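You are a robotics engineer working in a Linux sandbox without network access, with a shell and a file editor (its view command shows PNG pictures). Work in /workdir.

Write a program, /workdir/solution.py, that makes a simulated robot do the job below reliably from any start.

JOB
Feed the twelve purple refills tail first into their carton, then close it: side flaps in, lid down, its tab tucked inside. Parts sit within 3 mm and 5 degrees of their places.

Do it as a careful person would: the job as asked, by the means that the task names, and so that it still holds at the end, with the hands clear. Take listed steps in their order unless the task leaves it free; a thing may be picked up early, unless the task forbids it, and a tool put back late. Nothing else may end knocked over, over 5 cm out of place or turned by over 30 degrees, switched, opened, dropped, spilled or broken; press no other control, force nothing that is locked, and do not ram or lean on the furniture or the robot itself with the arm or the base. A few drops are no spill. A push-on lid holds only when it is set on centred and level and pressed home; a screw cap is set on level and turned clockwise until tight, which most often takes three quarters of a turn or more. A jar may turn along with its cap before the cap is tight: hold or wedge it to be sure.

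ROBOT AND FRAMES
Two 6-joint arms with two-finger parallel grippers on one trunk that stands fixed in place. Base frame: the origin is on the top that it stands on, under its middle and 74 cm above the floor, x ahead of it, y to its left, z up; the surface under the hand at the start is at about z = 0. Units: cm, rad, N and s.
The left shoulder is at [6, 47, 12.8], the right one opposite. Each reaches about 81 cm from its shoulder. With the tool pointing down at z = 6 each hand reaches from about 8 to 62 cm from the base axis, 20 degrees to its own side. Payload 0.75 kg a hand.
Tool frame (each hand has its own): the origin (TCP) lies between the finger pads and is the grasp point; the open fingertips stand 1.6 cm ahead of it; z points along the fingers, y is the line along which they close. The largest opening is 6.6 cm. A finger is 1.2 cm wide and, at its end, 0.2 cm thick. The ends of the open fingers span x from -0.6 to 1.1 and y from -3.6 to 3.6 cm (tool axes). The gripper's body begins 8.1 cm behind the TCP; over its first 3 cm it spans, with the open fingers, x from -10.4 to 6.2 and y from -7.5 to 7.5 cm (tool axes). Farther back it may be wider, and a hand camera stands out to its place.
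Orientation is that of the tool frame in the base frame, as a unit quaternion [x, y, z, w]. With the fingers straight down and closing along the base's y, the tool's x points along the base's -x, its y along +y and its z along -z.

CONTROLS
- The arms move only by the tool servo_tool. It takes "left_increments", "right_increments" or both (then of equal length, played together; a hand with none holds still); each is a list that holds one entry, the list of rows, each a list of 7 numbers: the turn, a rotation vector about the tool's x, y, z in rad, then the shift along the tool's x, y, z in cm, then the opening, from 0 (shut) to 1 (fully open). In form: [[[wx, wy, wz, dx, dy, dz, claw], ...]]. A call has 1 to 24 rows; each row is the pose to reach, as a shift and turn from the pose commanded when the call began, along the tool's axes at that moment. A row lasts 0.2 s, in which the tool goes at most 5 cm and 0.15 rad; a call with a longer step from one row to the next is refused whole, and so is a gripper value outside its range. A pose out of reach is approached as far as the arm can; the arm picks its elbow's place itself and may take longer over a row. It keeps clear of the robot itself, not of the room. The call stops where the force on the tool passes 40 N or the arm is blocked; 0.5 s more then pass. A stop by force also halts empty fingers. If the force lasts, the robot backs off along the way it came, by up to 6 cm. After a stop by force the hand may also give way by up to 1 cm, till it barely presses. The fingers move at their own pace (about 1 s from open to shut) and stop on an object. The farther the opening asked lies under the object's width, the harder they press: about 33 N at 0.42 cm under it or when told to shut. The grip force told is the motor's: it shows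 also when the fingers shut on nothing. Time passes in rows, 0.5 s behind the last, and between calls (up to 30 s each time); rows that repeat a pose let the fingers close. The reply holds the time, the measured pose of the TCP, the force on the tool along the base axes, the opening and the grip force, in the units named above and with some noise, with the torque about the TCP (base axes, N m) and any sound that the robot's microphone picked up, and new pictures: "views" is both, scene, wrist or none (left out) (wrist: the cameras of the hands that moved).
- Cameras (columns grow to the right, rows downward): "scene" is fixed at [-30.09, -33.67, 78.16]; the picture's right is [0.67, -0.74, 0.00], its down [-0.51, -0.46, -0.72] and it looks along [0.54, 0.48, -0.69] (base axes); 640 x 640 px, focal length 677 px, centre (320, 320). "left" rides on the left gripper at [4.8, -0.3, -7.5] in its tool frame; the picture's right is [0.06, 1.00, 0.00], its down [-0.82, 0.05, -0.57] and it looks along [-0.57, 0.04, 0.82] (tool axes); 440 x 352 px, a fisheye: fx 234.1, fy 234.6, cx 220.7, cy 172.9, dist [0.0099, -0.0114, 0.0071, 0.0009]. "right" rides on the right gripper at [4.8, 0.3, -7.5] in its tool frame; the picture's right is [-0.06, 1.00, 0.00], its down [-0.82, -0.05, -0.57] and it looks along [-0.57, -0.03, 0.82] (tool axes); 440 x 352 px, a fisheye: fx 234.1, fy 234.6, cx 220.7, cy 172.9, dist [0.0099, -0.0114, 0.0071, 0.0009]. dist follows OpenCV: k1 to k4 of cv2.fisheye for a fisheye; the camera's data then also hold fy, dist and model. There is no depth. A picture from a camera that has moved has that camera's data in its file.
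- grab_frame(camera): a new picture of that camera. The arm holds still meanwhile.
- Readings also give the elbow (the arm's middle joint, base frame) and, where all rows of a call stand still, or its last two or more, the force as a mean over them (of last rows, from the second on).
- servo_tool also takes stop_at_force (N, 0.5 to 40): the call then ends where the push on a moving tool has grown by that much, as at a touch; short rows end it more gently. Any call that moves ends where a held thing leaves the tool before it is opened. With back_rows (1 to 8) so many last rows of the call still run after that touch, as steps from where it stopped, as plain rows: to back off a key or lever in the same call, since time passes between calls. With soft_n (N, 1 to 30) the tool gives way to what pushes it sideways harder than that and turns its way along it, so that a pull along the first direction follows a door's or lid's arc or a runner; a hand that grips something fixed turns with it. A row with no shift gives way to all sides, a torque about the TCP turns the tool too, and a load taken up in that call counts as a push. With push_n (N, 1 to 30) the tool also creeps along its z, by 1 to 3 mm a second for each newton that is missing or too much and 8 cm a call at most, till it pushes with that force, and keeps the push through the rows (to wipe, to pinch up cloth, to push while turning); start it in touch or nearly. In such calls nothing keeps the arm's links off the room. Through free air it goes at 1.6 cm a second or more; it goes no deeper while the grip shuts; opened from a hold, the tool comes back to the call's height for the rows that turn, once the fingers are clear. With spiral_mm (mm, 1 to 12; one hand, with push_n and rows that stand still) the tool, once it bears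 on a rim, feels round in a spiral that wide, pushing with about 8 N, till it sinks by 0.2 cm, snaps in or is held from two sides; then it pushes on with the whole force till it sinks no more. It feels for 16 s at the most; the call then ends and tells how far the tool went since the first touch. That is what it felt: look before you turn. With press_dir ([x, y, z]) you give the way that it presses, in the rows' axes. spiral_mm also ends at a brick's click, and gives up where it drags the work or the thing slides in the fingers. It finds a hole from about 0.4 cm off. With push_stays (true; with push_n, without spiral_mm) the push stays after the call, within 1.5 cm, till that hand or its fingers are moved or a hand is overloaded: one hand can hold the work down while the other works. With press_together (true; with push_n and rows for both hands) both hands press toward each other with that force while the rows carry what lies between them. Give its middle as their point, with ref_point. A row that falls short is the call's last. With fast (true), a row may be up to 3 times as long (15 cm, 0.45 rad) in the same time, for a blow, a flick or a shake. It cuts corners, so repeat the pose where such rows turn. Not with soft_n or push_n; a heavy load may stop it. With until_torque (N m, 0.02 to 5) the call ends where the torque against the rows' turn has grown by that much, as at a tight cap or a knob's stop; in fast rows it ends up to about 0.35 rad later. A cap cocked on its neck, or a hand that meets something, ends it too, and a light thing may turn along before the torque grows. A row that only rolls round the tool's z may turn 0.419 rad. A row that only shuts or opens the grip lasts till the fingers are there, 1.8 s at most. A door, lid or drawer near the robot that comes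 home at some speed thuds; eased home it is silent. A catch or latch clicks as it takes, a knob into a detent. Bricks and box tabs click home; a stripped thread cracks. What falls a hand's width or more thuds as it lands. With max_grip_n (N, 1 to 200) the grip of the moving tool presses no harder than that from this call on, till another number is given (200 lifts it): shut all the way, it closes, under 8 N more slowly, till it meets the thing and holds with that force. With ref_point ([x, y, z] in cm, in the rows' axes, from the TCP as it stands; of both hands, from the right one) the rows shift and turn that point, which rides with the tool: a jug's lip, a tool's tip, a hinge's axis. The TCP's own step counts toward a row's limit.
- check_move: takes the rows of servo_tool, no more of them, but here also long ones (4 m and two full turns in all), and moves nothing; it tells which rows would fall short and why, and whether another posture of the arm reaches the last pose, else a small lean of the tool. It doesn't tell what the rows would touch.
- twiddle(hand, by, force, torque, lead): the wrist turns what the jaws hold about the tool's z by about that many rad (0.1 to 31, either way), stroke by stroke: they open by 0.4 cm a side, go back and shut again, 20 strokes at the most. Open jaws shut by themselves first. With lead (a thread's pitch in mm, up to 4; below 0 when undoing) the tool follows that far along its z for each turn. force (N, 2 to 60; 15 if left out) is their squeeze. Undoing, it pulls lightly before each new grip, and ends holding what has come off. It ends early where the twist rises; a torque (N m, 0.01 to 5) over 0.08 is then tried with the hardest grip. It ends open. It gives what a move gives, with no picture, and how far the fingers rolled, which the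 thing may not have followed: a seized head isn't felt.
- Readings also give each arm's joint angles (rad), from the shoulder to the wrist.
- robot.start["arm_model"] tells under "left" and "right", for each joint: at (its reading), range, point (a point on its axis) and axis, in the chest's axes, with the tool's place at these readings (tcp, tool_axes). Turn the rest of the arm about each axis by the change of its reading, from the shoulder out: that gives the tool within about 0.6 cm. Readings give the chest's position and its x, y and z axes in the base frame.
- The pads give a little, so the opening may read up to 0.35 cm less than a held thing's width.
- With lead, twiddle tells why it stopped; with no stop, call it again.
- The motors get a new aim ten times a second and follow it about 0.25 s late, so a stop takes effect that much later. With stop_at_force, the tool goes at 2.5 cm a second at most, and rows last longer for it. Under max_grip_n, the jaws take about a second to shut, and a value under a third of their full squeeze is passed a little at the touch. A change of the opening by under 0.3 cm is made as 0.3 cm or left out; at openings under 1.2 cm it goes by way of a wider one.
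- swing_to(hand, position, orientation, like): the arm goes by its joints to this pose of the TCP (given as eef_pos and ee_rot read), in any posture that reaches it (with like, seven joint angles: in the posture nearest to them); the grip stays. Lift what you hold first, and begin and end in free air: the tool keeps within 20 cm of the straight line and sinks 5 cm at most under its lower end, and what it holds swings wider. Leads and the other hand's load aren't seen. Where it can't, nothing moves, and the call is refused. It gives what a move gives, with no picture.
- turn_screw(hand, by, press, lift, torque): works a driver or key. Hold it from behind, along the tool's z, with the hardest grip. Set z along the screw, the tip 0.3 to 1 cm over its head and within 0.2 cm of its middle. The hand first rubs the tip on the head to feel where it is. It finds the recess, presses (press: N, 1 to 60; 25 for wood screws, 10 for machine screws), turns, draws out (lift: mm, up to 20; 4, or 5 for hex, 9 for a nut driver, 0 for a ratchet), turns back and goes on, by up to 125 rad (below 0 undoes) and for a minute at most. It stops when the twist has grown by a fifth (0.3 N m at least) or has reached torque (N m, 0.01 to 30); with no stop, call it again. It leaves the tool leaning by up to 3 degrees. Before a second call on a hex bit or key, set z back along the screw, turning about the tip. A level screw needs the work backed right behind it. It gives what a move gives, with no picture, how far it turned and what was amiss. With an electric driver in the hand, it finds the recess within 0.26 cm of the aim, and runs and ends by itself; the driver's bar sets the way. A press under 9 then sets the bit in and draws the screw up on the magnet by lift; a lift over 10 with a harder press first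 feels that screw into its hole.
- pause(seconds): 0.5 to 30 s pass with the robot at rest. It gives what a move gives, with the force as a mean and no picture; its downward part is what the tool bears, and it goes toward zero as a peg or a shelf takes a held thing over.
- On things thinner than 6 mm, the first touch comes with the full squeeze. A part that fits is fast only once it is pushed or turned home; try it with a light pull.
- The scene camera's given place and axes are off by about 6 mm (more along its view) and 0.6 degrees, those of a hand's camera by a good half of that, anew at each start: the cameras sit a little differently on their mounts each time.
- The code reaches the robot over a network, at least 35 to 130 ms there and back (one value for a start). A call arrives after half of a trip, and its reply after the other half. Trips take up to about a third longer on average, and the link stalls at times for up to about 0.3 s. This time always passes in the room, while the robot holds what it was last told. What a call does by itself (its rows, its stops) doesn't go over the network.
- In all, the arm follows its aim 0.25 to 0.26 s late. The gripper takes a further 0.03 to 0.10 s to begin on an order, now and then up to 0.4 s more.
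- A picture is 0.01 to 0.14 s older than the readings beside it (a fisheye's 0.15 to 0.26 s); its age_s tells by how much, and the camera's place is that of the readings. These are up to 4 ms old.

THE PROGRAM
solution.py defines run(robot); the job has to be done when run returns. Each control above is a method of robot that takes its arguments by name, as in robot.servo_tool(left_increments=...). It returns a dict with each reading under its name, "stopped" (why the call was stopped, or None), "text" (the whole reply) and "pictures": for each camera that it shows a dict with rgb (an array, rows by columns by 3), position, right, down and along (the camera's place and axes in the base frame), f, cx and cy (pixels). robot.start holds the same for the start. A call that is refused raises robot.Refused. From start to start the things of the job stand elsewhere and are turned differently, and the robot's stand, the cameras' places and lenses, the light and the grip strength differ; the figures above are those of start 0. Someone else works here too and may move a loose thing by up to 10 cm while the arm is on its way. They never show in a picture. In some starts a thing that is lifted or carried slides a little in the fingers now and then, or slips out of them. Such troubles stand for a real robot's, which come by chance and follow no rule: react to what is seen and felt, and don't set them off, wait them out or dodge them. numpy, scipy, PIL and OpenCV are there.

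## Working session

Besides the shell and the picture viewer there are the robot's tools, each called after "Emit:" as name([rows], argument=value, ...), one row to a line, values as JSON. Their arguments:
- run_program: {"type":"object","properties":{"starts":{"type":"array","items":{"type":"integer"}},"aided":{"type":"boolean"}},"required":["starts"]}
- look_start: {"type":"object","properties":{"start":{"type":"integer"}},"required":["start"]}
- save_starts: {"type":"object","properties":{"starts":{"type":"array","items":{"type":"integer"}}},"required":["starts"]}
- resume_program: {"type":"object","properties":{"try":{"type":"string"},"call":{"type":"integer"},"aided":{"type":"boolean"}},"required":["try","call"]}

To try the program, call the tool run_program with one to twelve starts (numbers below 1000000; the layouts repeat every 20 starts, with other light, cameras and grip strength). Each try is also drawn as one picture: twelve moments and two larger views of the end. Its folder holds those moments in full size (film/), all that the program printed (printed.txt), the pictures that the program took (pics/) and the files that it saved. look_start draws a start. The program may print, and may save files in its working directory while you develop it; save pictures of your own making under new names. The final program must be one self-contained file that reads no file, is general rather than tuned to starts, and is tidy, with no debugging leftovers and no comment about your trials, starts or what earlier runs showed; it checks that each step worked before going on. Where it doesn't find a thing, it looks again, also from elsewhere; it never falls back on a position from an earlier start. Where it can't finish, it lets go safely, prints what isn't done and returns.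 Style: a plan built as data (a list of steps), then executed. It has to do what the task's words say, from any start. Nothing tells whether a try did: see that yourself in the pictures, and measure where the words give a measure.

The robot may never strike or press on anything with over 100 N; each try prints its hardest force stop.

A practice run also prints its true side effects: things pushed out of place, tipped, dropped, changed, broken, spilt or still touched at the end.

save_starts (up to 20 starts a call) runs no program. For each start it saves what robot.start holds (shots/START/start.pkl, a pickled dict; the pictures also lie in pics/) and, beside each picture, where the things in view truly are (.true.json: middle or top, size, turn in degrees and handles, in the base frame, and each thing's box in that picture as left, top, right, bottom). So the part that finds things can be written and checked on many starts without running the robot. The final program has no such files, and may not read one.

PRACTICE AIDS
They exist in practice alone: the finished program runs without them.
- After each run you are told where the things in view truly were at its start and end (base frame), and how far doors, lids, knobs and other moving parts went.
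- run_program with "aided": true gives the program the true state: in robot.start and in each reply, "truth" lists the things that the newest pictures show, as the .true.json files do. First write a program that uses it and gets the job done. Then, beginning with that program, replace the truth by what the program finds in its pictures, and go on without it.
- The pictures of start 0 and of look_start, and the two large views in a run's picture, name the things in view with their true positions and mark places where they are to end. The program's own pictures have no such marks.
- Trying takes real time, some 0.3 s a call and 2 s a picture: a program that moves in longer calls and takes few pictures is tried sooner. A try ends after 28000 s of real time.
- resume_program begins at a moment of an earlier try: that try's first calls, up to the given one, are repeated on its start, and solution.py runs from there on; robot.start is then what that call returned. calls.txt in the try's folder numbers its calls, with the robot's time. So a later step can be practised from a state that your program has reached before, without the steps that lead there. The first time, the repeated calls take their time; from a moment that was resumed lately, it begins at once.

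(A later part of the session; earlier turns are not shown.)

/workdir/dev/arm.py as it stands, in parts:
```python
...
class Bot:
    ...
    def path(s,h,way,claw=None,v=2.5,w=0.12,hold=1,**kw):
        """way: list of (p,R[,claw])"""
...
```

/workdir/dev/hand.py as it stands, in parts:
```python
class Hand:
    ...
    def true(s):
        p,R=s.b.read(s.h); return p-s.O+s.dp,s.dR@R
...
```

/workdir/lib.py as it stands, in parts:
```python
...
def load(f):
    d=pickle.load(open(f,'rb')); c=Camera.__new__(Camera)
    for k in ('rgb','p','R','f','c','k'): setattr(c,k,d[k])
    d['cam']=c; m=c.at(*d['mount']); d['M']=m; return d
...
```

```bash
cd /workdir && cat src/e72.py && cat src/y_fill.py && cat src/z_dbg.py && cat mk.sh
```

```text
GRASP=19.35
def pick(arm):
    slot = next((slot for slot in arm.cell.slots if slot[1] * arm.side > 0), None)
    x, y = slot[0], abs(slot[1])
    over, head = steep(arm, x, y + 0.85, 22.3), steep(arm, x, y + 0.85, GRASP)
    arm.move(steep(arm, x, y, 26), over, opening=2.6)
    arm.cell.survey()
    arm.look()
    arm.settle(over, 0.3, 1)
    arm.move(head, speed=1.2)
    arm.settle(head, 0.15, 2)
    arm.look()
    arm.grip(0, 5)
    arm.load = Load(arm, slot)
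    p, R = arm.pose()
    arm.cell.slots.remove(slot)
    arm.move((p + [0, 0, 6], R), speed=1.2)
def led(arm,pose,d):
    p,R=arm.as_read(*pose); lead=np.mean(arm.leads[d][-5:],0)
    return p+lead[:3],turn(lead[3:])@R
Goal=namedtuple('Goal','x y z d')      # d: the way that it leans and is brought
def way(load,g):
    arm=load.arm; out=-arm.side
    goal=np.array([g.x+BIAS[arm.name],g.y*out+BIASY[arm.name],g.z]); room=np.clip(g.d*g.x+1.88,.2,.9); less=np.clip((.9-room)*1.5,0,1.3)
    return goal,lambda t,u:load.pose(goal+[-g.d*room*t,-.25*out*max(0,u-.3)/.7,4.5*u],g.d*(LEAN-less*t))
def error(load,g):
    goal,at=way(load,g); return load.where()[0]-goal,np.degrees(turn_of(load.arm.pose()[1]@at(0,0)[1].T))
def stroke(load,g,prev):
    arm=load.arm; goal,at=way(load,g); slack=DEAD_BAND*[-g.d,1,1,1,-1,-1]
    rows=[]
    if prev is not None:
        was=way(load,prev)[1]; rows=[was(.7,0),was(1.3,.1),was(1.3,.5)]
        a,b=was(1.2,1)[0],at(1,1)[0]; k=2+int(abs(a-b)[1]/.25)
        rows+=[(a+(b-a)*(i+1)/k,at(1,1)[1]) for i in range(k)]+[at(1,1)]*2
    rows+=[at(t,t) for t in (.8,.6,.4,.2,0,0,0)]
    arm.play([(*led(arm,r,g.d),slack) for r in rows])
    p,R=arm.reading(); arm.leads[g.d].append(np.r_[arm.aim[0]-p,turn_of(arm.aim[1]@R.T)])
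def note(load,g,tag):
    arm=load.arm; arm.locate(); dump('stroke %s'%D.step[12:]); tail,up=load.where(); e,off=error(load,g)
    log('creep',D.step[12:],arm.name[0],tag,way(load,g)[0],e+[0,0,0],off,tail+9*up,'max 0')
def lower(load,n):
    arm=load.arm; out=-arm.side; mouth=load.where()[0]; g=goal_of(n); prev=None
    if not hasattr(arm,'leads'): arm.leads={}
    first=g.d not in arm.leads; trial=Goal(.3,.8,4.5,g.d) if g.d<0 else Goal(-1.4,.8,7,g.d)
    arm.move(load.pose([*mouth[:2],17]),way(load,trial if first else g)[1](1,1),speed=1)
    if first:
        p,R=arm.reading(); arm.leads[g.d]=[np.r_[arm.aim[0]-p,turn_of(arm.aim[1]@R.T)]]
        for i in range(3): stroke(load,trial,prev); arm.leads[g.d]=arm.leads[g.d][i==0:]; prev=trial
        arm.locate()
    for i in range(20):
        stroke(load,g,prev); prev=g
        for look in (0,1):
            e,off=error(load,g)
            bad=max(abs(e[1])/.05,abs(e[2])/.3,abs(off).max()/.5,abs(e[0])/.04)
            good=bad<1+.1*i
            if look or not (good or i==0): break
            note(load,g,'go%d'%i)
        log('all',D.step[12:],arm.name[0],i,e,off)
        if good: break
def _lg(arm, tight):
    arm.load = None; before=arm.pose()
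    arm.grip(0.6)
    p, R = arm.pose(); log('all','   opened',p-before[0],np.degrees(turn_of(R@before[1].T)))
    arm.move((p + [0, 0, 2.0], R), speed=1)
    arm.move(steep(arm, -.3, 0, 26.5),opening=5.3)
    keep(arm,arm.locate() or arm.camera(),'fill')
    arm.move(steep(arm, 0, 12, 27))
_let_go=_lg
def feed(cell, attempt, hand, n):
    arm = cell.arms[hand]; other,=[a for a in cell.arms.values() if a is not arm]
    if abs(other.pose()[0][1]) < 22: park(other)
    if arm.load is None: pick(arm)
    enter(arm.load, np.clip(XS[n]+.6,.2,1.4) if n<10 else -1.5, -0.7 * arm.side)
    lower(arm.load, n)
    let_go(arm, False)
BIAS={'left':-.02,'right':.07}; BIASY={'left':.06,'right':-.06}
XS=[-1.02,-.92,-.38,-.28,.28,.38,.92,1.02,1.55,1.65,-1.55,-1.65]; LEAN=2.0
HANDS=['left','right']*5+['right','left']
def goal_of(n): return Goal(XS[n],1.28,3.3,-1 if n<10 else 1)
PLAN[4:16]=[Step(f"feed refill {n + 1}", feed, (HANDS[n], n), 3) for n in range(12)]
def put_back(arm): pass
def rods():
    T=[(*(np.array(t['centre'])-D.O),t['tilt']) for t in D.truth if t['name']=='purple ink refill']
    return sorted([r for r in T if abs(r[1])<4],key=lambda r:-r[0])
def leans():
    S=rods()
    return ' '.join(''.join('.' if r[3]==90 else 'abcdefghijklmnopqrstuvwxyz'[r[3]-91] if r[3]>90 else str(90-r[3]) for r in S if r[1]*s>0) for s in (-1,1))+' %.2f'%np.mean([r[0] for r in S] or [9])
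def see(arm,tag):
    arm.locate(); dump(tag); log('ob',D.n,tag,leans(),parts()[-12:],tips(arm))
def throw(cell,attempt):
    arm=cell.arms['left']; at=lambda x,y,z:(np.array([x,y,z],float),arm.tilted(FLAT))
    park(cell.arms['right'])
    stand_by(arm); arm.look(); arm.move(at(0,7,20.5)); arm.locate(); arm.move(at(0,5,19.5),at(0,1.8,18.4),speed=1); arm.locate(); arm.settle(at(0,1.8,18.4),.2)
    see(arm,'astride')
    for i in range(4):
        arm.move(at(-1.6,1.8,18.4),speed=.2); see(arm,'drawn')
        arm.move(at(1.65+.1*i,1.8,18.4),speed=4.9); see(arm,'thrown')
        arm.move(at(0,1.8,18.4),speed=.2); see(arm,'back')
        if np.mean([r[0] for r in rods()])>.2: break
    arm.move(at(0,7,20.5),speed=1); stand_by(arm); arm.move(steep(arm,0,10,28))
D.trace=False
def carry_out(cell,step,_c=carry_out):
    if step.words in('throw','look','clear the hands'): state_of(cell,PLAN.index(step)+D.first)
    ok=_c(cell,step)
    if step.words[:4] in('fold','brin','tuck'): cell.picture('scene'); dump('closing '+step.words)
    return ok
fill_and_close()
PLAN.insert(14,Step('throw',throw,(),1))

# ---- fill study hooks
import json
_let_go=let_go
def dump(tag):
    if D.truth: log('truth',json.dumps(dict(tag=tag,n=D.n,O=D.O.tolist(),truth=D.truth)))
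def let_go(arm,*a,**k):
    arm.cell.picture(arm.name); p,R=arm.pose(); tail,up=arm.load.where() if arm.load else (p*0,p*0)
    log('release',D.step,arm.name[0],tail,np.degrees(up[:2])); dump('held '+D.step)
    _let_go(arm,*a,**k); dump(D.step)
def close_up(cell,attempt):
    arm=cell.arms['left']
    for y,z in ((-1,27),(0.5,24.5)):
        arm.move(steep(arm,-0.5,y,z+1.5),opening=5.3); arm.move(steep(arm,-0.5,y,z),speed=1); cell.call('pause',seconds=1)
        keep(arm,arm.look(),'fill'); dump('end')
    arm.move(steep(arm,0,0,27),steep(arm,0,12,27))
def fill_only():
    PLAN[16:]=[Step('look',close_up,(),1)]
def fill_and_close():
    PLAN.insert(16,Step('look',close_up,(),1))

# ---- development hooks
import pickle,sys,zlib,base64
np.set_printoptions(precision=2,suppress=True,linewidth=170)
class D: n=0; truth=None; O=None; cell=None; step=''; S=None; first=0; last=99; keep=False; trace=True
def log(name,*a): print(*a,file=open(name+'.txt','a'))
_call=Cell.call
def call(self,control,**a):
    r=_call(self,control,**a); D.n+=1; D.cell=self
    if D.O is None and self.robot.start.get('truth'):
        for t in self.robot.start['truth']:
            if t['name'].endswith('lid'): D.O=np.array([18.8,t['pivot'][1],0])
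    if r.get('truth') and control=='grab_frame': D.truth=r['truth']
    if r.get('stopped') and not ('tuck' in D.step and 'held thing' in r['stopped']): print(f'[{D.n}] STOP',D.step,r['stopped'][:70])
    extra=[l for l in r.get('text','').split('\n') if not l.startswith(('clock','left_','right_','chest','left joints','right joints'))]
    if extra and control!='grab_frame': log('extra',D.n,D.step,extra)
    return r
Cell.call=call
def keep(arm,cam,tag):
    pickle.dump(dict(rgb=cam.rgb,p=cam.p,R=cam.R,f=cam.f,c=cam.c,k=cam.k,arm=arm.name,pose=arm.pose(),mount=(arm.mount.p,arm.mount.R),truth=D.truth,O=D.O,slots=list(arm.cell.slots)),open(f'{D.n:04d}_{arm.name[0]}_{tag}.pkl','wb'))
_locate=Arm.locate
def locate(self):
    p0,R0=self.pose(); cam=_locate(self); p,R=self.pose()
    log('locate',f'[{D.n}] {self.name[0]} {D.step}','LOST' if cam is None else '',p,'jump',p-p0,np.degrees(turn_of(R@R0.T)).round(1))
    return cam
Arm.locate=locate
_above=view_from_above
def view_from_above(arm):
    cam=_above(arm); keep(arm,cam,'top'); log('close',D.n,'TOP %.1f'%lid_angle(cam),flap_shows(cam,1),flap_shows(cam,-1),parts()); return cam
def tips(a):
    p,R=a.pose(); c=R[:,1]*np.sign(R[0,1]); w=a.width()
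    return 'F%s B%s w%.2f %.0fN'%((p+R@TIP-c*w/2)[[0,2]]-[0,RIM],(p+R@TIP+c*w/2)[[0,2]]-[0,RIM],w,a.cell.state[a.name+'_gripper_force']) if w>.3 else 'T%s'%((p+R@TIP)-[0,0,RIM])
def parts():
    if not D.truth: return ''
    d={t['name'][18:]:t for t in D.truth if 'now' in t}
    return ' '.join('%s %g'%(k[:3],v['now']) for k,v in sorted(d.items()))+(' %s'%(np.array(d['lid']['pivot'])-D.O).round(1)[:2] if 'lid' in d else '')
def inside():
    if not D.truth: return ''
    T=[(*(t['centre']-D.O),t['tilt']) for t in D.truth if 'refill' in t['name'] and 'carton' not in t['name'] and abs(t['centre'][1]-D.O[1])<4 and 'board' not in t['name']]
    return ' '.join('(%.1f %.1f|%g%s)'%(t[0],t[1],t[3],' HIGH%.1f'%t[2] if t[2]>10.7 else '') for t in sorted(T,key=lambda t:(t[1]>0,-t[0])))
_glide=Arm.glide
def glide(self,*a,**k):
    ok=_glide(self,*a,**k)
    if D.trace and D.O is not None: self.cell.picture('scene')
    log('close',D.n,self.name[0],sys._getframe(1).f_code.co_name,tips(self),parts()); return ok
Arm.glide=glide
_grip=Arm.grip
def grip(self,*a,**k):
    ok=_grip(self,*a,**k)
    if 'tuck' in D.step and sys._getframe(1).f_code.co_name=='sink_tab':
        if D.trace and D.O is not None: self.cell.picture('scene')
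        log('close',D.n,self.name[0],'loosen',tips(self),parts())
    return ok
Arm.grip=grip
_settle=Arm.settle
def settle(self,*a,**k):
    _settle(self,*a,**k)
    if 'tuck' in D.step and sys._getframe(1).f_code.co_name in('hold_lid','pinch_tab') and self.pose()[0][2]<23.5:
        if D.trace and D.O is not None: self.cell.picture('scene')
        log('close',D.n,self.name[0],'settled',tips(self),parts(),'est %.1f'%lid_under(self.cell.arms['right']))
Arm.settle=settle
_swing_of=swing_of
def swing_of(*a):
    r=_swing_of(*a); log('log',D.n,'swing',r if r is None else round(np.degrees(r),1)); return r
def held(load,tag):
    if not D.truth: return
    tail,up=load.where(); mid=tail+9*up
    T=[(np.array(t['centre'])-D.O,t['tilt']) for t in D.truth if t['name']=='purple ink refill']
    c,tilt=min(T,key=lambda t:np.linalg.norm(t[0]-mid))
    log('held',D.n,D.step,load.arm.name[0],tag,c-mid,tilt,'w %.2f %.0fN'%(load.arm.width(),load.arm.cell.state[load.arm.name+'_gripper_force']))
_inspect=Load.inspect
def inspect(self,view):
    held(self,'mouth'); return _inspect(self,view)
Load.inspect=inspect
_creep=Arm.creep
def creep(self,*a):
    if self.load: held(self.load,'low')
    return _creep(self,*a)
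Arm.creep=creep
def state_of(cell,number):
    cam=lambda c:{k:v for k,v in c.__dict__.items() if k!='rgb'}
    d=dict(cell=dict({k:v for k,v in cell.__dict__.items() if k not in('robot','state','arms')},view=cam(cell.view)),O=D.O,n=D.n,number=number,arms={h:dict({k:v for k,v in a.__dict__.items() if k not in('cell','mount','offsets','given','brightest')},
        mount=cam(a.mount),offsets=(a.offsets.seen,a.offsets.firmness,a.offsets.pull)) for h,a in cell.arms.items()})
    print('STATE',D.n,repr(base64.b85encode(zlib.compress(pickle.dumps(d)))),file=open(f'state_{number}_{D.n}.txt','w'))
def restore(robot,S):
    S=pickle.loads(zlib.decompress(base64.b85decode(S)))
    def cam(d): m=Camera.__new__(Camera); m.__dict__.update(d); m.rgb=np.zeros((352,440,3),np.uint8); return m
    cell=Cell.__new__(Cell); cell.robot=robot; cell.state=dict(robot.start); cell.__dict__.update(S['cell']); cell.view=cam(cell.view); cell.arms={}
    if 'left_eef_pos' not in robot.start: cell.state.update(robot.pause(seconds=.5))
    D.n=S['n']; D.O=S['O']; D.first=S['number']
    for h,s in S['arms'].items():
        a=Arm.__new__(Arm); a.cell=cell; s=dict(s); a.mount=cam(s.pop('mount')); a.offsets=o=Offsets(); o.seen,o.firmness,o.pull=s.pop('offsets'); a.__dict__.update(s); cell.arms[h]=a
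        firm=block_diag(*o.firmness); inv=np.linalg.inv(np.eye(len(firm))+firm@o.kernel(o.seen,o.seen)); o.weights,o.gain=inv@np.concatenate(o.pull),inv@firm
    return cell
_carry=carry_out
def carry_out(cell,step):
    number=PLAN.index(step)+D.first; D.step=step.words
    if number in (4,16,19): state_of(cell,number)
    ok=_carry(cell,step)
    if 4<=number: log('log',D.n,step.words,inside())
    return ok
_run=run
def run(robot):
    global Cell
    if D.S:
        cell=restore(robot,D.S); Cell=lambda robot:cell; del PLAN[:D.first]
    _run(robot); print(parts())
_enter=enter
def enter(load,x,y):
    _move=Arm.move; zs=[]
    def move(self,*a,**k): _move(self,*a,**k); zs.append(round(load.where()[0][2],1))
    Arm.move=move
    try: _enter(load,x,y)
    finally: Arm.move=_move; log('carry',D.step,load.arm.name[0],*zs)
#!/bin/sh
cd /workdir/src; cat "$@" > ../solution.py
```

```bash
cd /workdir && cat tv.py && python3 tv.py runs/098_start1021/0418_l_fill.pkl runs/098_start1021/0422_l_fill.pkl; ls runs/098_start1021 | head -50; python3 - <<'E'
import json
d=json.load(open('shots/0/pics/000_scene.true.json')) if __import__('os').path.exists('shots/0/pics/000_scene.true.json') else None
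print(str(d)[:3000])
E
```

```text
exec(open('lib.py').read())
ims=[]
for f in sys.argv[1:]:
    d=load(f); c=d['cam']; im=ortho(c,[0,0,19.5],[0,-1,0],[-1,0,0],(-3,3),(-2.8,2.8),.0125).astype(float)
    im=(255*np.clip(im/np.percentile(im,97),0,1)**.7).astype(np.uint8)
    for x in range(-2,3): r=int((2.8-x)/.0125); cv2.line(im,(0,r),(12,r),(255,255,0),1)
    ims.append(label(im,f[5:-4]))
grid(ims,min(4,len(ims)))
0068_l_fill.pkl
0103_r_fill.pkl
0132_l_fill.pkl
0162_r_fill.pkl
0192_l_fill.pkl
0220_r_fill.pkl
0248_l_fill.pkl
0273_r_fill.pkl
0301_l_fill.pkl
0331_r_fill.pkl
0382_r_fill.pkl
0413_l_fill.pkl
0418_l_fill.pkl
0422_l_fill.pkl
0468_l_top.pkl
0508_l_top.pkl
all.txt
calls.txt
carry.txt
close.txt
creep.txt
extra.txt
film
film.png
held.txt
locate.txt
log.txt
ob.txt
pics
printed.txt
release.txt
solution.py
state_14_332.txt
state_16_383.txt
state_17_414.txt
state_19_437.txt
state_22_509.txt
state_4_28.txt
truth.txt
{'time_s': 0.0, 'things': [{'name': 'purple ink refill', 'centre': [14.8, 14.0, 10.3], 'size': [18.0, 2.7, 0.4], 'yaw': 180.0, 'tilt': 90, 'foot_top_z': [1.3, 19.3], 'box': [277, 294, 295, 374]}, {'name': 'purple ink refill', 'centre': [22.8, 14.0, 10.3], 'size': [18.0, 2.7, 0.4], 'yaw': 180.0, 'tilt': 90, 'foot_top_z': [1.3, 19.3], 'box': [318, 265, 333, 344]}, {'name': 'purple ink refill', 'centre': [14.8, 18.5, 10.3], 'size': [18.0, 2.7, 0.4], 'yaw': 180.0, 'tilt': 90, 'foot_top_z': [1.3, 19.3], 'box': [253, 279, 273, 359]}, {'name': 'purple ink refill', 'centre': [22.8, 18.5, 10.3], 'size': [18.0, 2.7, 0.4], 'yaw': 180.0, 'tilt': 90, 'foot_top_z': [1.3, 19.3], 'box': [294, 251, 310, 330]}, {'name': 'purple ink refill', 'centre': [14.8, 23.0, 10.3], 'size': [18.0, 2.7, 0.4], 'yaw': 180.0, 'tilt': 90, 'foot_top_z': [1.3, 19.3], 'box': [230, 265, 251, 343]},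 {'name': 'purple ink refill', 'centre': [22.8, 23.0, 10.3], 'size': [18.0, 2.7, 0.4], 'yaw': 180.0, 'tilt': 90, 'foot_top_z': [1.3, 19.3], 'box': [272, 238, 288, 310]}, {'name': 'purple ink refill', 'centre': [14.8, -13.0, 10.3], 'size': [18.0, 2.7, 0.4], 'yaw': 180.0, 'tilt': 90, 'foot_top_z': [1.3, 19.3], 'box': [435, 402, 470, 485]}, {'name': 'purple ink refill', 'centre': [22.8, -13.0, 10.3], 'size': [18.0, 2.7, 0.4], 'yaw': 180.0, 'tilt': 90, 'foot_top_z': [1.3, 19.3], 'box': [470, 363, 508, 440]}, {'name': 'purple ink refill', 'centre': [14.8, -17.5, 10.3], 'size': [18.0, 2.7, 0.4], 'yaw': 180.0, 'tilt': 90, 'foot_top_z': [1.3, 19.3], 'box': [465, 424, 506, 506]}, {'name': 'purple ink refill', 'centre': [22.8, -17.5, 10.3], 'size': [18.0, 2.7, 0.4], 'yaw': 180.0, 'tilt': 90, 'foot_top_z': [1.3, 19.3], 'box': [501, 382, 543, 462]}, {'name': 'purple ink refill', 'centre': [14.8, -22.0, 10.3], 'size': [18.0, 2.7, 0.4], 'yaw': 180.0, 'tilt': 90, 'foot_top_z': [1.3, 19.3], 'box': [497, 447, 544, 529]}, {'name': 'purple ink refill', 'centre': [22.8, -22.0, 10.3], 'size': [18.0, 2.7, 0.4], 'yaw': 180.0, 'tilt': 90, 'foot_top_z': [1.3, 19.3], 'box': [537, 403, 580, 485]}, {'name': 'purple ink carton tuck tab', 'centre': [23.4, 0.5, 24.1], 'handles': [[23.6, 0.5, 24.6]], 'moves': 'turns', 'axis': [0.0, -1.0, 0.0], 'pivot': [23.2, 0.5, 23.5], 'now': 12.0, 'shut_open': [100.0, 0.0], 'box': [393, 271, 430, 298]}, {'name': 'purple ink carton lid', 'centre': [22.0, 0.5, 21.7], 'handles': [[23.1, 0.5, 23.3]], 'moves': 'turns', 'axis': [0.0, 1.0, 0.0], 'pivot': [20.9, 0.5, 20.1], 'now': 122.0, 'shut_open': [0.0, 150.0], 'box': [379, 279, 428, 330]}, {'name': 'purple ink carton right flap', 'centre': [19.0, -2.7, 21.0], 'handles': [[18.8, -3.1, 21.7]], 'moves': 'turns', 'axis': [1.0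, 0.0, 0.0], 'pivot': [18.8, -2.2, 20.1], 'now': 118.0, 'shut_open': [0.0, 140.0]}, {'name': 'purple ink carton left flap', 'centre': [19.0, 3.6, 21.1], 'handles': [[18.8, 3.9, 21.7]], 'moves': 'turns', 'axis': [-1.0, 0.0, 0.0], 'pivot': [18.8, 3.2, 20.1], 'now': 112.0, 'shut_open': [0.0, 140.0], 'box': [358, 296, 380, 325]}
```

```bash
cd /workdir && cat lib.py; ls -t *.png | head
```

```text
import pickle,glob,json,time,sys
for f in ('a_geo','b_board','c_arm'): exec(open(f'/workdir/src/{f}.py').read())
np.set_printoptions(precision=2,suppress=True,linewidth=170)
def load(f):
    d=pickle.load(open(f,'rb')); c=Camera.__new__(Camera)
    for k in ('rgb','p','R','f','c','k'): setattr(c,k,d[k])
    d['cam']=c; m=c.at(*d['mount']); d['M']=m; return d
def pic(f):
    j=json.load(open(f[:-4]+'.json')); j['rgb']=cv2.imread(f)[...,::-1].copy(); return Camera(j)
def ortho(c,o,u,v,ur,vr,res=.01,gain=None):
    a=np.arange(*ur,res); b=np.arange(*vr,res); P=np.array(o,float)+a[None,:,None]*np.array(u,float)+b[:,None,None]*np.array(v,float)
    uv=c.project(P).astype(np.float32); im=cv2.remap(c.rgb,uv[...,0],uv[...,1],cv2.INTER_CUBIC)
    return im if gain is None else (255*(im/255)**gain).astype(np.uint8)
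def grid(ims,cols,out='/workdir/v/a.png'):
    h=max(i.shape[0] for i in ims); w=max(i.shape[1] for i in ims)
    ims=[np.pad(i if i.ndim==3 else np.dstack([i]*3),((0,h-i.shape[0]+2),(0,w-i.shape[1]+2),(0,0))) for i in ims]
    ims=ims+[ims[0]*0]*(-len(ims)%cols)
    cv2.imwrite(out,np.vstack([np.hstack(ims[i:i+cols]) for i in range(0,len(ims),cols)])[...,::-1])
def label(im,t): im=np.ascontiguousarray(im); cv2.putText(im,t,(3,14),0,.5,(255,255,0),1); return imls: cannot access '*.png': No such file or directory
```

View /workdir/start0/pics/000_scene.png

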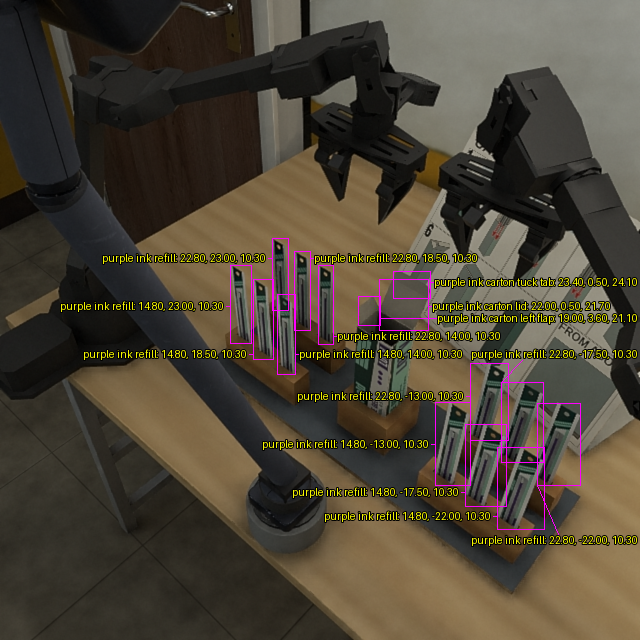

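View /workdir/v/a.png

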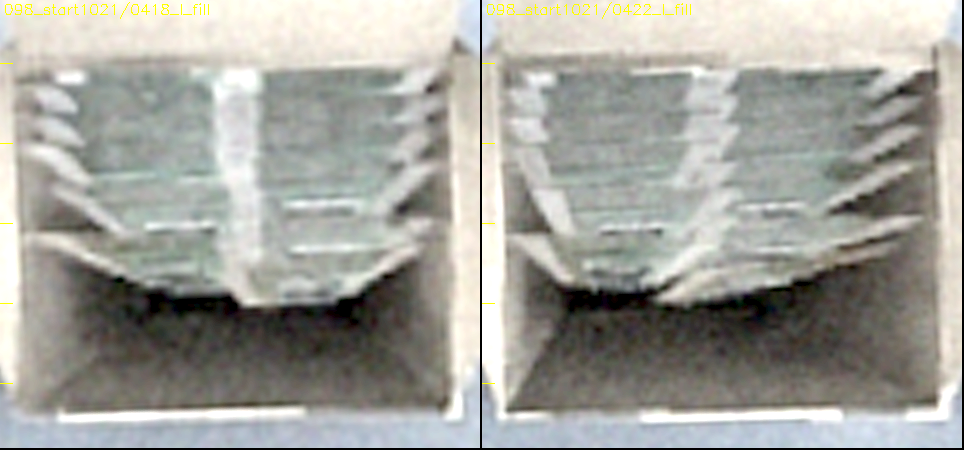

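```bash
cd /workdir && cat runs/098_start1021/truth.txt | tail -1 | cut -c1-1500; python3 -c "
import json
d=json.load(open('shots/0/pics/000_scene.true.json'))
for t in d['things']:
    if 'purple ink refill'!=t['name']: print(t)
print([k for k in d])
"; ls runs | tail -20; ls notes* 2>/dev/null
```

```text
{"tag": "closing tuck in the tab", "n": 509, "O": [18.8, 0.5, 0.0], "truth": [{"name": "purple ink carton lid", "centre": [18.9, 0.5, 20.3], "handles": [[17.0, 0.5, 20.4]], "moves": "turns", "axis": [0.0, 1.0, 0.0], "pivot": [20.9, 0.5, 20.1], "now": 0.0, "shut_open": [0.0, 150.0]}, {"name": "purple ink carton right flap", "centre": [19.0, -1.1, 20.2], "handles": [[18.8, -0.4, 20.3]], "moves": "turns", "axis": [1.0, 0.0, 0.0], "pivot": [18.8, -2.1, 20.1], "now": 1.4, "shut_open": [0.0, 140.0]}, {"name": "purple ink carton tuck tab", "centre": [16.7, 0.6, 19.7], "handles": [[16.6, 0.6, 19.1]], "moves": "turns", "axis": [0.0, -1.0, 0.0], "pivot": [16.8, 0.6, 20.3], "now": 83.0, "shut_open": [100.0, 0.0]}, {"name": "purple ink refill carton", "centre": [18.8, 0.5, 10.7], "size": [5.4, 4.7, 18.8], "yaw": -90.0, "tilt": 0, "foot_top_z": [1.3, 20.1]}, {"name": "refill packing board", "centre": [18.8, 0.5, 3.5], "size": [54.0, 17.0, 6.9], "yaw": -90.0, "tilt": 0, "foot_top_z": [0.0, 6.9]}, {"name": "refill carton leaflet", "centre": [42.3, -3.3, 13.3], "size": [42.0, 19.3, 26.5], "yaw": -80.0, "tilt": 0, "foot_top_z": [0.0, 26.5]}]}
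{'name': 'purple ink carton tuck tab', 'centre': [23.4, 0.5, 24.1], 'handles': [[23.6, 0.5, 24.6]], 'moves': 'turns', 'axis': [0.0, -1.0, 0.0], 'pivot': [23.2, 0.5, 23.5], 'now': 12.0, 'shut_open': [100.0, 0.0], 'box': [393, 271, 430, 298]}
{'name': 'purple ink carton lid', 'centre': [22.0, 0.5, 21.7], 'handles': [[23.1, 0.5, 23.3]], 'moves': 'turns', 'axis': [0.0, 1.0, 0.0], 'pivot': [20.9, 0.5, 20.1], 'now': 122.0, 'shut_open': [0.0, 150.0], 'box': [379, 279, 428, 330]}
{'name': 'purple ink carton right flap', 'centre': [19.0, -2.7, 21.0], 'handles': [[18.8, -3.1, 21.7]], 'moves': 'turns', 'axis': [1.0, 0.0, 0.0], 'pivot': [18.8, -2.2, 20.1], 'now': 118.0, 'shut_open': [0.0, 140.0]}
{'name': 'purple ink carton left flap', 'centre': [19.0, 3.6, 21.1], 'handles': [[18.8, 3.9, 21.7]], 'moves': 'turns', 'axis': [-1.0, 0.0, 0.0], 'pivot': [18.8, 3.2, 20.1], 'now': 112.0, 'shut_open': [0.0, 140.0], 'box': [358, 296, 380, 325]}
['time_s', 'things']
090_start1384
091_start1021
091_start1384
092_start1021
092_start1384
093_start1021
093_start1384
094_start1021
095_start1021
096_start1021
096_start1384
097_start1021
097_start1384
098_start1021
098_start1384
099_start1021
100_start1021
101_start1021
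102_start1021
103_start1021
```

```bash
cd /workdir && grep -l "1\.63\|1\.625" *.py src/*.py | head; ls; cat start0/pics/000_scene.json | head -c 1500; ls start0 start0/pics
```

```text
fc.py
solution.py
tl.py
src/c_arm.py
__pycache__
ba.pkl
ba.py
cl.sh
cy.py
dev
dump.py
fc.py
fl.py
fs.py
ft.py
fu.py
hs.py
ik.py
lib.py
mk.sh
mont.py
ob2.py
obs.py
ov.py
pics
pv.py
runs
shots
show.py
sim1.py
solution.py
src
src_old1
src_old2
src_old3
st.sh
start0
sw.py
sx.py
sy.py
t1.py
t10.py
t11.py
t12.py
t13.py
t14.py
t15.py
t16.py
t17.py
t18.py
t19.py
t2.py
t20.py
t21.py
t22.py
t23.py
t24.py
t25.py
t26.py
t27.py
t28.py
t29.py
t3.py
t30.py
t31.py
t32.py
t33.py
t34.py
t35.py
t36.py
t37.py
t38.py
t39.py
t4.py
t40.py
t41.py
t42.py
t43.py
t44.py
t45.py
t46.py
t47.py
t48.py
t49.py
t5.py
t50.py
t51.py
t6.py
t7.py
t8.py
t9.py
tl.py
tv.py
v
{"position": [-30.09, -33.67, 78.16], "right": [0.6691, -0.7431, 0.0], "down": [-0.5144, -0.4631, -0.7218], "along": [0.5364, 0.483, -0.6921], "f": 676.7, "cx": 320.0, "cy": 320.0, "age_s": 0.091}start0:
pics

start0/pics:
000_left.json
000_left.png
000_right.json
000_right.png
000_scene.json
000_scene.png
```

View /workdir/runs/098_start1021/film.png

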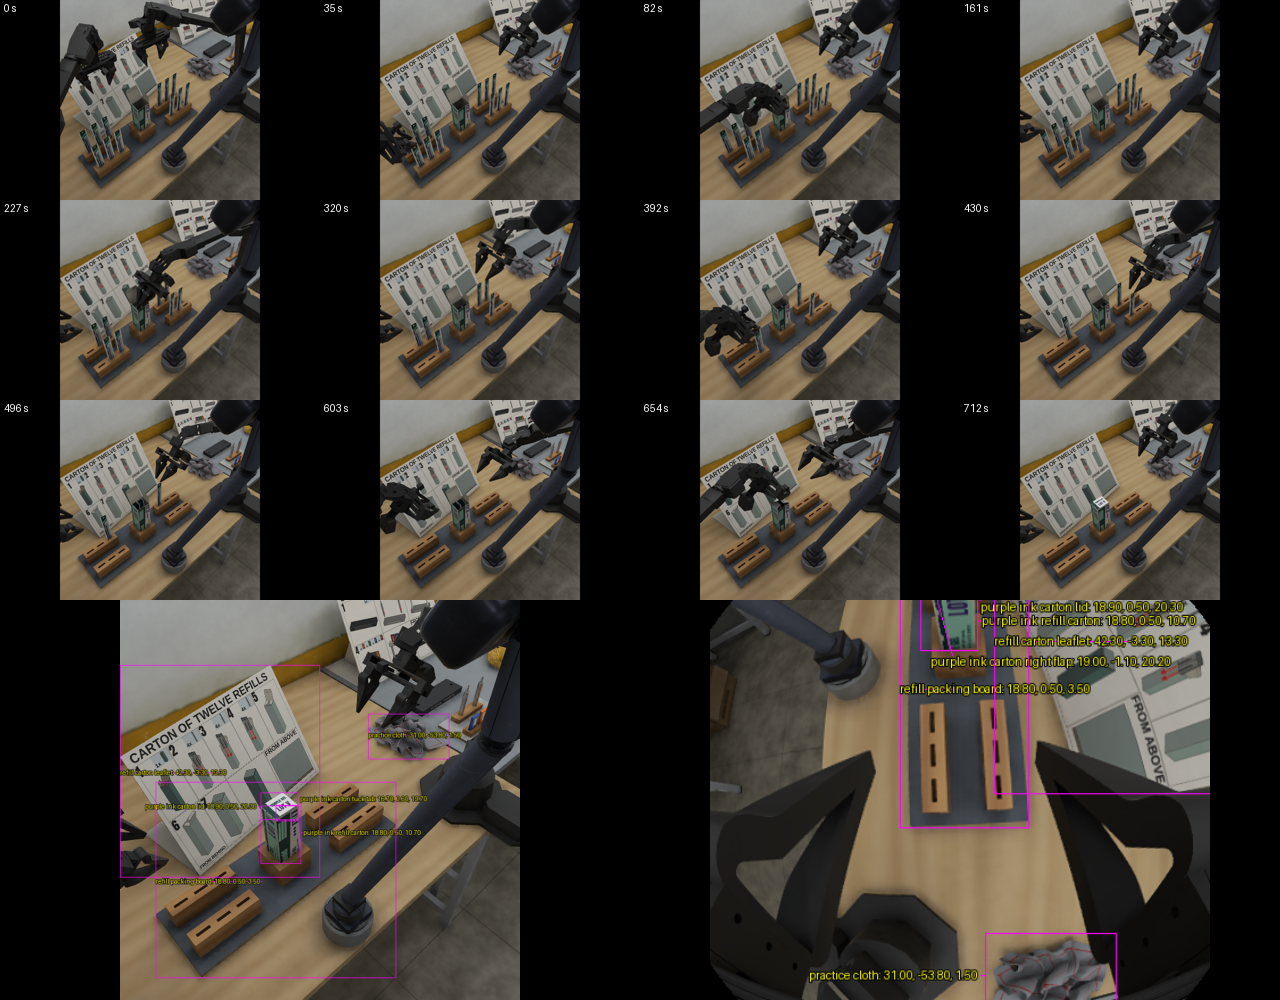

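```bash
cd /workdir && ls runs | awk -F_ '{print $1}' | uniq -c | awk '{printf "%s:%s ",$2,$1}'; echo; for d in runs/048_*; do grep "refill 12" $d/log.txt; done; ls runs/*/*fill.pkl | awk -F/ '{print $2}' | uniq -c | awk '{printf "%s:%s ",$2,$1}'; echo; cat fc.py; cat tl.py
```

```text
002:1 003:1 004:1 005:1 006:1 007:1 008:1 009:3 010:1 011:1 012:1 013:1 014:3 015:2 016:1 017:1 018:2 019:2 020:1 021:2 022:3 023:1 024:1 025:1 026:1 027:1 028:1 029:1 030:1 031:2 032:3 033:1 034:1 035:1 036:1 037:1 038:1 039:6 040:3 041:8 042:1 043:6 044:1 045:12 046:1 047:1 048:4 049:2 050:1 051:1 052:3 053:2 054:2 055:1 056:1 057:3 058:3 059:3 060:1 061:1 062:1 063:1 064:1 065:1 066:1 067:2 068:1 069:1 070:1 071:1 072:3 073:1 074:1 075:3 076:1 077:1 078:1 079:2 080:2 081:2 082:1 083:2 084:1 085:1 086:1 087:2 088:2 089:2 090:2 091:2 092:2 093:2 094:1 095:1 096:2 097:2 098:2 099:1 100:1 101:1 102:1 103:1 
421 feed refill 12 (1.8 -1.2|88) (1.1 -1.1|87) (0.5 -1.3|87) (-0.2 -1.3|87) (-0.8 -1.2|87) (-1.4 -1.2|87) (1.6 1.3|88) (1.1 1.2|88) (0.4 1.2|87) (-0.2 1.3|87) (-0.8 1.2|87) (-1.4 1.2|87)
419 feed refill 12 (1.8 -1.2|89) (1.2 -1.3|88) (0.5 -1.3|87) (-0.2 -1.3|87) (-0.8 -1.3|87) (-1.5 -1.2|86) (1.7 1.2|88) (1.1 1.2|88) (0.4 1.2|87) (0.0 0.9|87) (-0.8 1.2|86) (-1.4 1.2|86)
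425 feed refill 12 (1.8 -1.3|88) (1.0 -1.2|87) (0.4 -1.2|87) (-0.2 -1.2|87) (-0.9 -1.2|87) (-1.6 -1.0|87) (1.6 1.2|87) (1.1 1.3|87) (0.5 1.2|87) (-0.2 1.3|87) (-0.8 1.2|87) (-1.4 1.1|87)
412 feed refill 12 (1.9 -1.3|88) (1.2 -1.3|87) (0.6 -1.3|87) (-0.1 -1.0|87) (-0.7 -1.3|87) (-1.3 -1.3|86) (1.7 1.2|88) (1.2 1.2|88) (0.5 1.2|87) (0.0 1.2|87) (-0.7 1.1|86) (-1.4 1.1|86)
049_start3013:2 049_start3136:2 053_start1021:2 057_start1021:2 057_start1384:2 057_start3013:2 059_start1021:2 067_start1021:2 067_start1384:2 072_start1021:2 075_start1021:2 075_start3013:2 076_start1021:2 080_start1021:2 080_start3013:2 081_start1021:2 081_start1384:2 087_start1021:9 087_start1384:14 088_start1021:14 088_start1384:14 089_start1021:3 089_start1384:3 090_start1021:14 090_start1384:14 091_start1021:14 091_start1384:14 092_start1021:16 092_start1384:16 093_start1021:16 093_start1384:3 096_start1021:14 096_start1384:14 097_start1021:14 097_start1384:14 098_start1021:14 098_start1384:14 
import sys,json,numpy as np
def pack(j):
    O=np.array(j['O']); R=[]
    for t in j['truth']:
        if t['name']=='purple ink refill' and abs(t['centre'][1]-O[1])<4 and t['centre'][2]<25:
            yaw=(t['yaw']+90)%180-90
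            R.append((*(np.array(t['centre'])-O),t['tilt'],yaw,t['yaw']))
    return sorted(R,key=lambda r:-r[0])
def top(j):
    O=np.array(j['O']); s=''
    for t in j['truth']:
        if t['name'].endswith('lid'): s+='t%+.0f%+.0f '%tuple(10*(np.array(t['pivot'])-O-[2.05,0,0])[:2])
    return s
def f(r):
    return '%.1f%s%.0f%s%d%+d%s'%(r[0],'LR'[int(r[1]>0)],abs(r[1])*10-10,'/' if r[3]!=90 else '|',abs(90-r[3]),r[4],'^%.1f'%(r[2]-10.5) if r[2]>10.7 else '')
def fmt(j): return top(j)+' '.join(f(r) for r in pack(j))
def errs(j):
    R=pack(j); out=[]
    for s in (-1,1):
        row=[r for r in R if r[1]*s>0]
        if len(row)!=6: return 'n/a'
        out.append([(r[0]-(1.63-.652*k),abs(r[1])-1.33,r[4],abs(90-r[3])) for k,r in enumerate(row)])
    E=[out[(k+i)%2][k] for k in range(6) for i in range(2)]
    return 'dx '+' '.join('%+3.0f'%(100*e[0]) for e in E)+' | dy '+' '.join('%.0f'%(-10*e[1]) for e in E)+' | tw '+' '.join('%d'%e[2] for e in E)+' | lean '+''.join('%d'%e[3] for e in E)+' | worst %.2f %.1f'%(max(np.hypot(e[0],e[1]) for e in E),max(np.hypot(e[2]*(e[3]>0),e[3]) for e in E))
if __name__=='__main__':
    mode=sys.argv[1]
    for d in sys.argv[2:]:
        J=[json.loads(l) for l in open(d+'/truth.txt')]
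        if mode=='steps':
            print(d[5:])
            for j in J:
                if j['tag'].startswith('feed'): print(' ',j['tag'][12:],fmt(j))
        elif mode=='early':
            print(d[5:])
            for j in J[:24]:
                if 'trial' not in j['tag'] and 'held' not in j['tag']: print(' ',j['tag'].replace('feed refill ',''),fmt(j))
        elif mode=='err':
            K=[j for j in J if j['tag']=='end']; print(d[5:],top(K[-1]),errs(K[-1])) if K else print(d,'no end')
        else:
            for j in J:
                if j['tag'].split()[0] in mode.split(','): print(' ',j['n'],j['tag'],fmt(j))
import sys,json,numpy as np,fc
# tails estimated from centre and lean, against the places
for d in sys.argv[2:]:
    J=[j for j in map(json.loads,open(d+'/truth.txt')) if j['tag']==sys.argv[1]]
    if not J: print(d,'none'); continue
    j=J[-1]; R=fc.pack(j); print(d[5:],fc.top(j))
    for s in (-1,1):
        row=[r for r in R if r[1]*s>0]
        print('  ','LR'[s>0],' '.join('%+3.0f'%(100*(r[0]-9*np.sin(np.radians(90-r[3])*(1 if abs(r[5])>90 else -1))-(1.63-.652*k))) for k,r in enumerate(row)),'| y',' '.join('%.1f'%abs(r[1]) for r in row),'| tw',' '.join('%d'%r[4] for r in row),'| lean',' '.join('%d'%(90-r[3]) for r in row))
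```

```bash
cd /workdir && for d in runs/0{49,53,57,59,67,72,75,76,80,81,87,88,89,90,91,92,93,96,97,98}_*; do [ -f $d/truth.txt ] && python3 fc.py err $d; done 2>&1 | cut -c1-220
```

```text
049_start3013 t-0+0  dx +27  -3  +2  +2 +17  -3  +3 +13 +18  -2 +13  +3 | dy 6 1 1 0 2 1 1 1 1 1 2 0 | tw -8 1 11 1 -7 1 6 7 -9 0 11 2 | lean 111112222223 | worst 0.69 11.2
049_start3136 t-0+1  dx +17 -13  +2  +2  +7  -3  +3  +3  +8  +8 +13 +13 | dy 1 7 0 3 1 0 0 2 1 0 0 2 | tw -1 -6 3 9 0 -7 1 7 -1 -6 2 6 | lean 222333333334 | worst 0.74 9.5
053_start1021 t+0+1  n/a
057_start1021 t-0+0  dx +27  +7 +22 +42 +57 +37 +53 +73 +78 +48 -27 +83 | dy 0 1 1 0 0 1 1 1 2 1 0 2 | tw -1 -1 -2 -2 -1 -2 -3 0 3 -4 -4 3 | lean 223334545505 | worst 0.86 6.4
057_start1384 t+0+0  dx +27  +7 +22 +42 +57 +27 +33 +63 +58 +28 +43 +73 | dy 0 0 1 2 2 1 1 1 1 1 0 1 | tw -3 1 -2 -4 1 -4 -1 -1 -1 0 -2 2 | lean 122223333343 | worst 0.74 5.0
057_start3013 t-0+1  dx +27  +7 +22 +42 +57 +37 +33 +73 +68 +38 -17 +73 | dy 1 0 0 1 1 0 1 4 1 0 0 2 | tw -3 0 0 -1 0 0 1 1 0 1 -1 3 | lean 112233333303 | worst 0.84 4.2
059_start1021 t-0+0  dx +27  +7 +12 +32 +37  +7  +3 +23 +28  -2 -17 +33 | dy 1 1 0 1 3 3 0 2 2 0 0 1 | tw -2 -16 0 -4 -1 -1 -2 -3 3 5 -1 -1 | lean 000000000000 | worst 0.50 0.0
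runs/059_start1626 no end
runs/059_start3013 no end
067_start1021 t+0+1  dx +37  +7  +2 +42 +47 +17 +23 +43 +58 +28  -7 +63 | dy 1 3 1 2 1 2 0 1 2 0 1 3 | tw -3 5 4 -2 -1 1 0 -1 0 0 -4 1 | lean 001011111202 | worst 0.71 4.1
067_start1384 t+0+1  dx +37 +17 +32 +52 +67 +47 +43 +73 +68 +48  +3 +83 | dy 1 0 -1 1 1 0 1 4 2 0 -1 1 | tw -4 2 0 -1 0 -1 0 0 0 0 -4 0 | lean 012122223304 | worst 0.84 4.0
072_start1021 t-0+0  dx +27  +7 +12 +12 +17  +7 +13 +13 +28 +18 +23  +3 | dy 1 1 0 1 1 1 0 1 3 0 1 2 | tw -1 0 3 1 -3 -3 6 3 -8 -3 6 0 | lean 122222233333 | worst 0.43 8.5
runs/072_start1384 no end
runs/072_start3013 no end
075_start1021 t-0-1  dx +17 -13  +2  +2  -3  -3 +13  +3  -2  +8 +13  +3 | dy 3 3 1 0 0 1 1 0 0 2 1 0 | tw -5 -2 2 3 -11 -2 2 2 -5 -7 5 0 | lean 122222222223 | worst 0.37 11.2
runs/075_start1384 no end
075_start3013 t+0-1  dx +37 +27 +32 +32 +27 +27 +43 +13 +28 +28 +53 +23 | dy 0 1 1 0 -1 1 3 0 0 1 1 3 | tw -60 0 17 2 -24 2 20 -6 -4 0 3 1 | lean 000001112223 | worst 0.55 20.0
076_start1021 t+0+0  dx +17 -13  -8 -18 -23 -23  -7 -27 -22 -22 -17 -37 | dy 3 2 0 1 1 0 1 1 1 0 1 0 | tw -3 -3 1 0 -6 -3 -5 -3 -6 -8 0 15 | lean 000000000000 | worst 0.37 0.0
080_start1021 t-0-1  n/a
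080_start3013 t-0+0  n/a
081_start1021 t+0+0  dx -13 -43 -38 -28 -33 -33 -17 -27 -22 -22  -7 -27 | dy 0 1 1 0 1 2 1 0 0 1 1 1 | tw 1 -1 5 7 -5 -7 0 7 -4 -11 0 42 | lean 311111111000 | worst 0.45 7.1
081_start1384 t+0+1  dx -13 -53 -38 -38 -43 -33 -27 -37 -22 -22 -17 -27 | dy 1 1 0 1 1 0 0 1 2 0 0 1 | tw 0 3 7 1 -10 -1 2 1 -5 -7 5 5 | lean 322222211110 | worst 0.55 10.2
runs/087_start1021 no end
087_start1384 t-0+0  dx  +7 +27 +32  +2 +17 +37 +53 +33 +58 +38 +53 -17 | dy 1 1 1 0 0 0 0 0 10 1 0 0 | tw 13 2 15 -1 0 1 0 0 -12 -6 0 5 | lean 111122222220 | worst 1.18 15.0
088_start1021 t-0+0  dx +27  +7 +22 +32 +27 +17 +23 +33 +28 +28 +43 +13 | dy 0 1 2 0 0 2 1 0 0 1 1 0 | tw 0 1 11 9 -1 -5 10 7 -1 -1 1 0 | lean 111111111113 | worst 0.45 11.0
088_start1384 t-0+0  dx +27  +7 +22  +2 +17 +17 +23 +13  +8 +28 +33 -37 | dy 3 0 1 1 3 0 0 1 1 0 3 1 | tw -7 0 8 0 -11 -4 6 5 -8 -9 0 1 | lean 111112222220 | worst 0.47 11.0
runs/089_start1021 no end
runs/089_start1384 no end
090_start1021 t-0+0  dx +17  -3 +12 +12  +7 +17 +33 +13  -2 +28 +33  +3 | dy 0 1 2 1 0 1 1 3 0 2 1 1 | tw -3 0 7 7 -2 -5 0 7 -1 -11 0 0 | lean 222333333444 | worst 0.36 11.7
090_start1384 t-0+1  dx +17  +7 +12 +12 +27  +7 +23 +23 +18 +18 +33 +13 | dy 2 0 1 1 1 1 0 2 1 2 0 3 | tw -6 4 14 -1 -5 -3 0 9 -4 -8 -1 8 | lean 122223333334 | worst 0.35 14.1
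091_start1021 t-0+0  dx +27  +7 +22 +12  +7 +27 +33 +13  +8 +38 +43 -27 | dy 1 1 2 0 0 1 2 0 0 1 1 0 | tw -3 2 5 3 -4 -4 1 0 -16 -9 1 0 | lean 011112222221 | worst 0.45 16.1
091_start1384 t-0+1  dx +27  +7 +22 +12 +17 +17 +23 +13 +18 +28 +43  +3 | dy 3 -1 1 1 1 0 0 1 1 -1 3 2 | tw -9 0 10 0 -6 -1 9 1 -1 -1 6 0 | lean 011112222233 | worst 0.54 10.0
092_start1021 t-0+1  dx +17 +17 -58 +22 -33 -33 -37 -37 -32 -32 -37 -27 | dy 1 0 0 6 1 0 0 1 1 0 0 1 | tw 9 12 -3 0 2 0 -12 -2 5 1 -9 0 | lean 002022121101 | worst 0.67 12.0
092_start1384 t-0+1  dx +37 -43 -38 +52 +27 -43 -27 +33 +28 -32 -27 +23 | dy 2 0 0 2 2 2 0 1 2 1 0 1 | tw 0 -1 2 -1 12 -9 0 -1 8 -12 0 -1 | lean 021011112222 | worst 0.57 12.2
093_start1021 t-0+0  dx +17 -13 -38 -18 -13 -33 -27 -17 -22 -32 -27 -37 | dy 1 0 0 3 1 0 0 1 0 2 0 2 | tw 0 0 3 13 -1 -1 2 9 -2 -7 4 6 | lean 231111111110 | worst 0.44 13.0
runs/093_start1384 no end
096_start1021 t-0+0  dx  +7 +37 +52 +22 +37 +67 +83 +53 +68 +48 +53 +73 | dy 1 0 0 0 0 0 0 0 2 3 1 1 | tw -6 11 0 -1 0 0 0 0 -8 -1 -4 -1 | lean 001122233343 | worst 0.83 8.5
096_start1384 t-0+0  dx +27  +7  -8 +42 +27 +17 +13 +13 +38 +18 +33 +53 | dy 1 0 0 0 -1 3 0 0 3 0 1 0 | tw -2 0 1 0 -3 11 2 -1 -9 0 -3 -1 | lean 113223222233 | worst 0.53 11.4
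097_start1021 t+0+1  dx  +7 +27 +42 +12 +27 +57 +73 +43 +58 +88 +103 +73 | dy 1 0 0 1 1 0 0 1 1 0 0 3 | tw 0 2 5 1 0 1 1 1 1 1 -1 5 | lean 323454566667 | worst 1.03 8.6
097_start1384 t+0+0  dx +17 +27 +42 +12 +27 +57 +73 +43 +58 +88 +103 +73 | dy 1 0 0 1 1 0 0 1 1 0 1 2 | tw 1 1 1 0 0 1 0 0 0 0 -4 4 | lean 213344555566 | worst 1.04 7.2
098_start1021 t+0+0  dx  +7 +27 +42 +22 +37 +57 +73 +43 +48 +78 +83 +53 | dy 1 1 0 1 1 0 0 1 0 3 0 2 | tw 0 3 1 0 0 1 0 -1 0 0 -1 8 | lean 212343444445 | worst 0.85 9.4
098_start1384 t+0+1  dx +17 +37 +52 +22 +37 +67 +73 +53 +68 +88 +103 +83 | dy 1 0 0 2 1 0 0 1 1 0 0 1 | tw 0 3 3 -3 0 0 0 0 0 0 -1 1 | lean 112233445455 | worst 1.03 5.1
```

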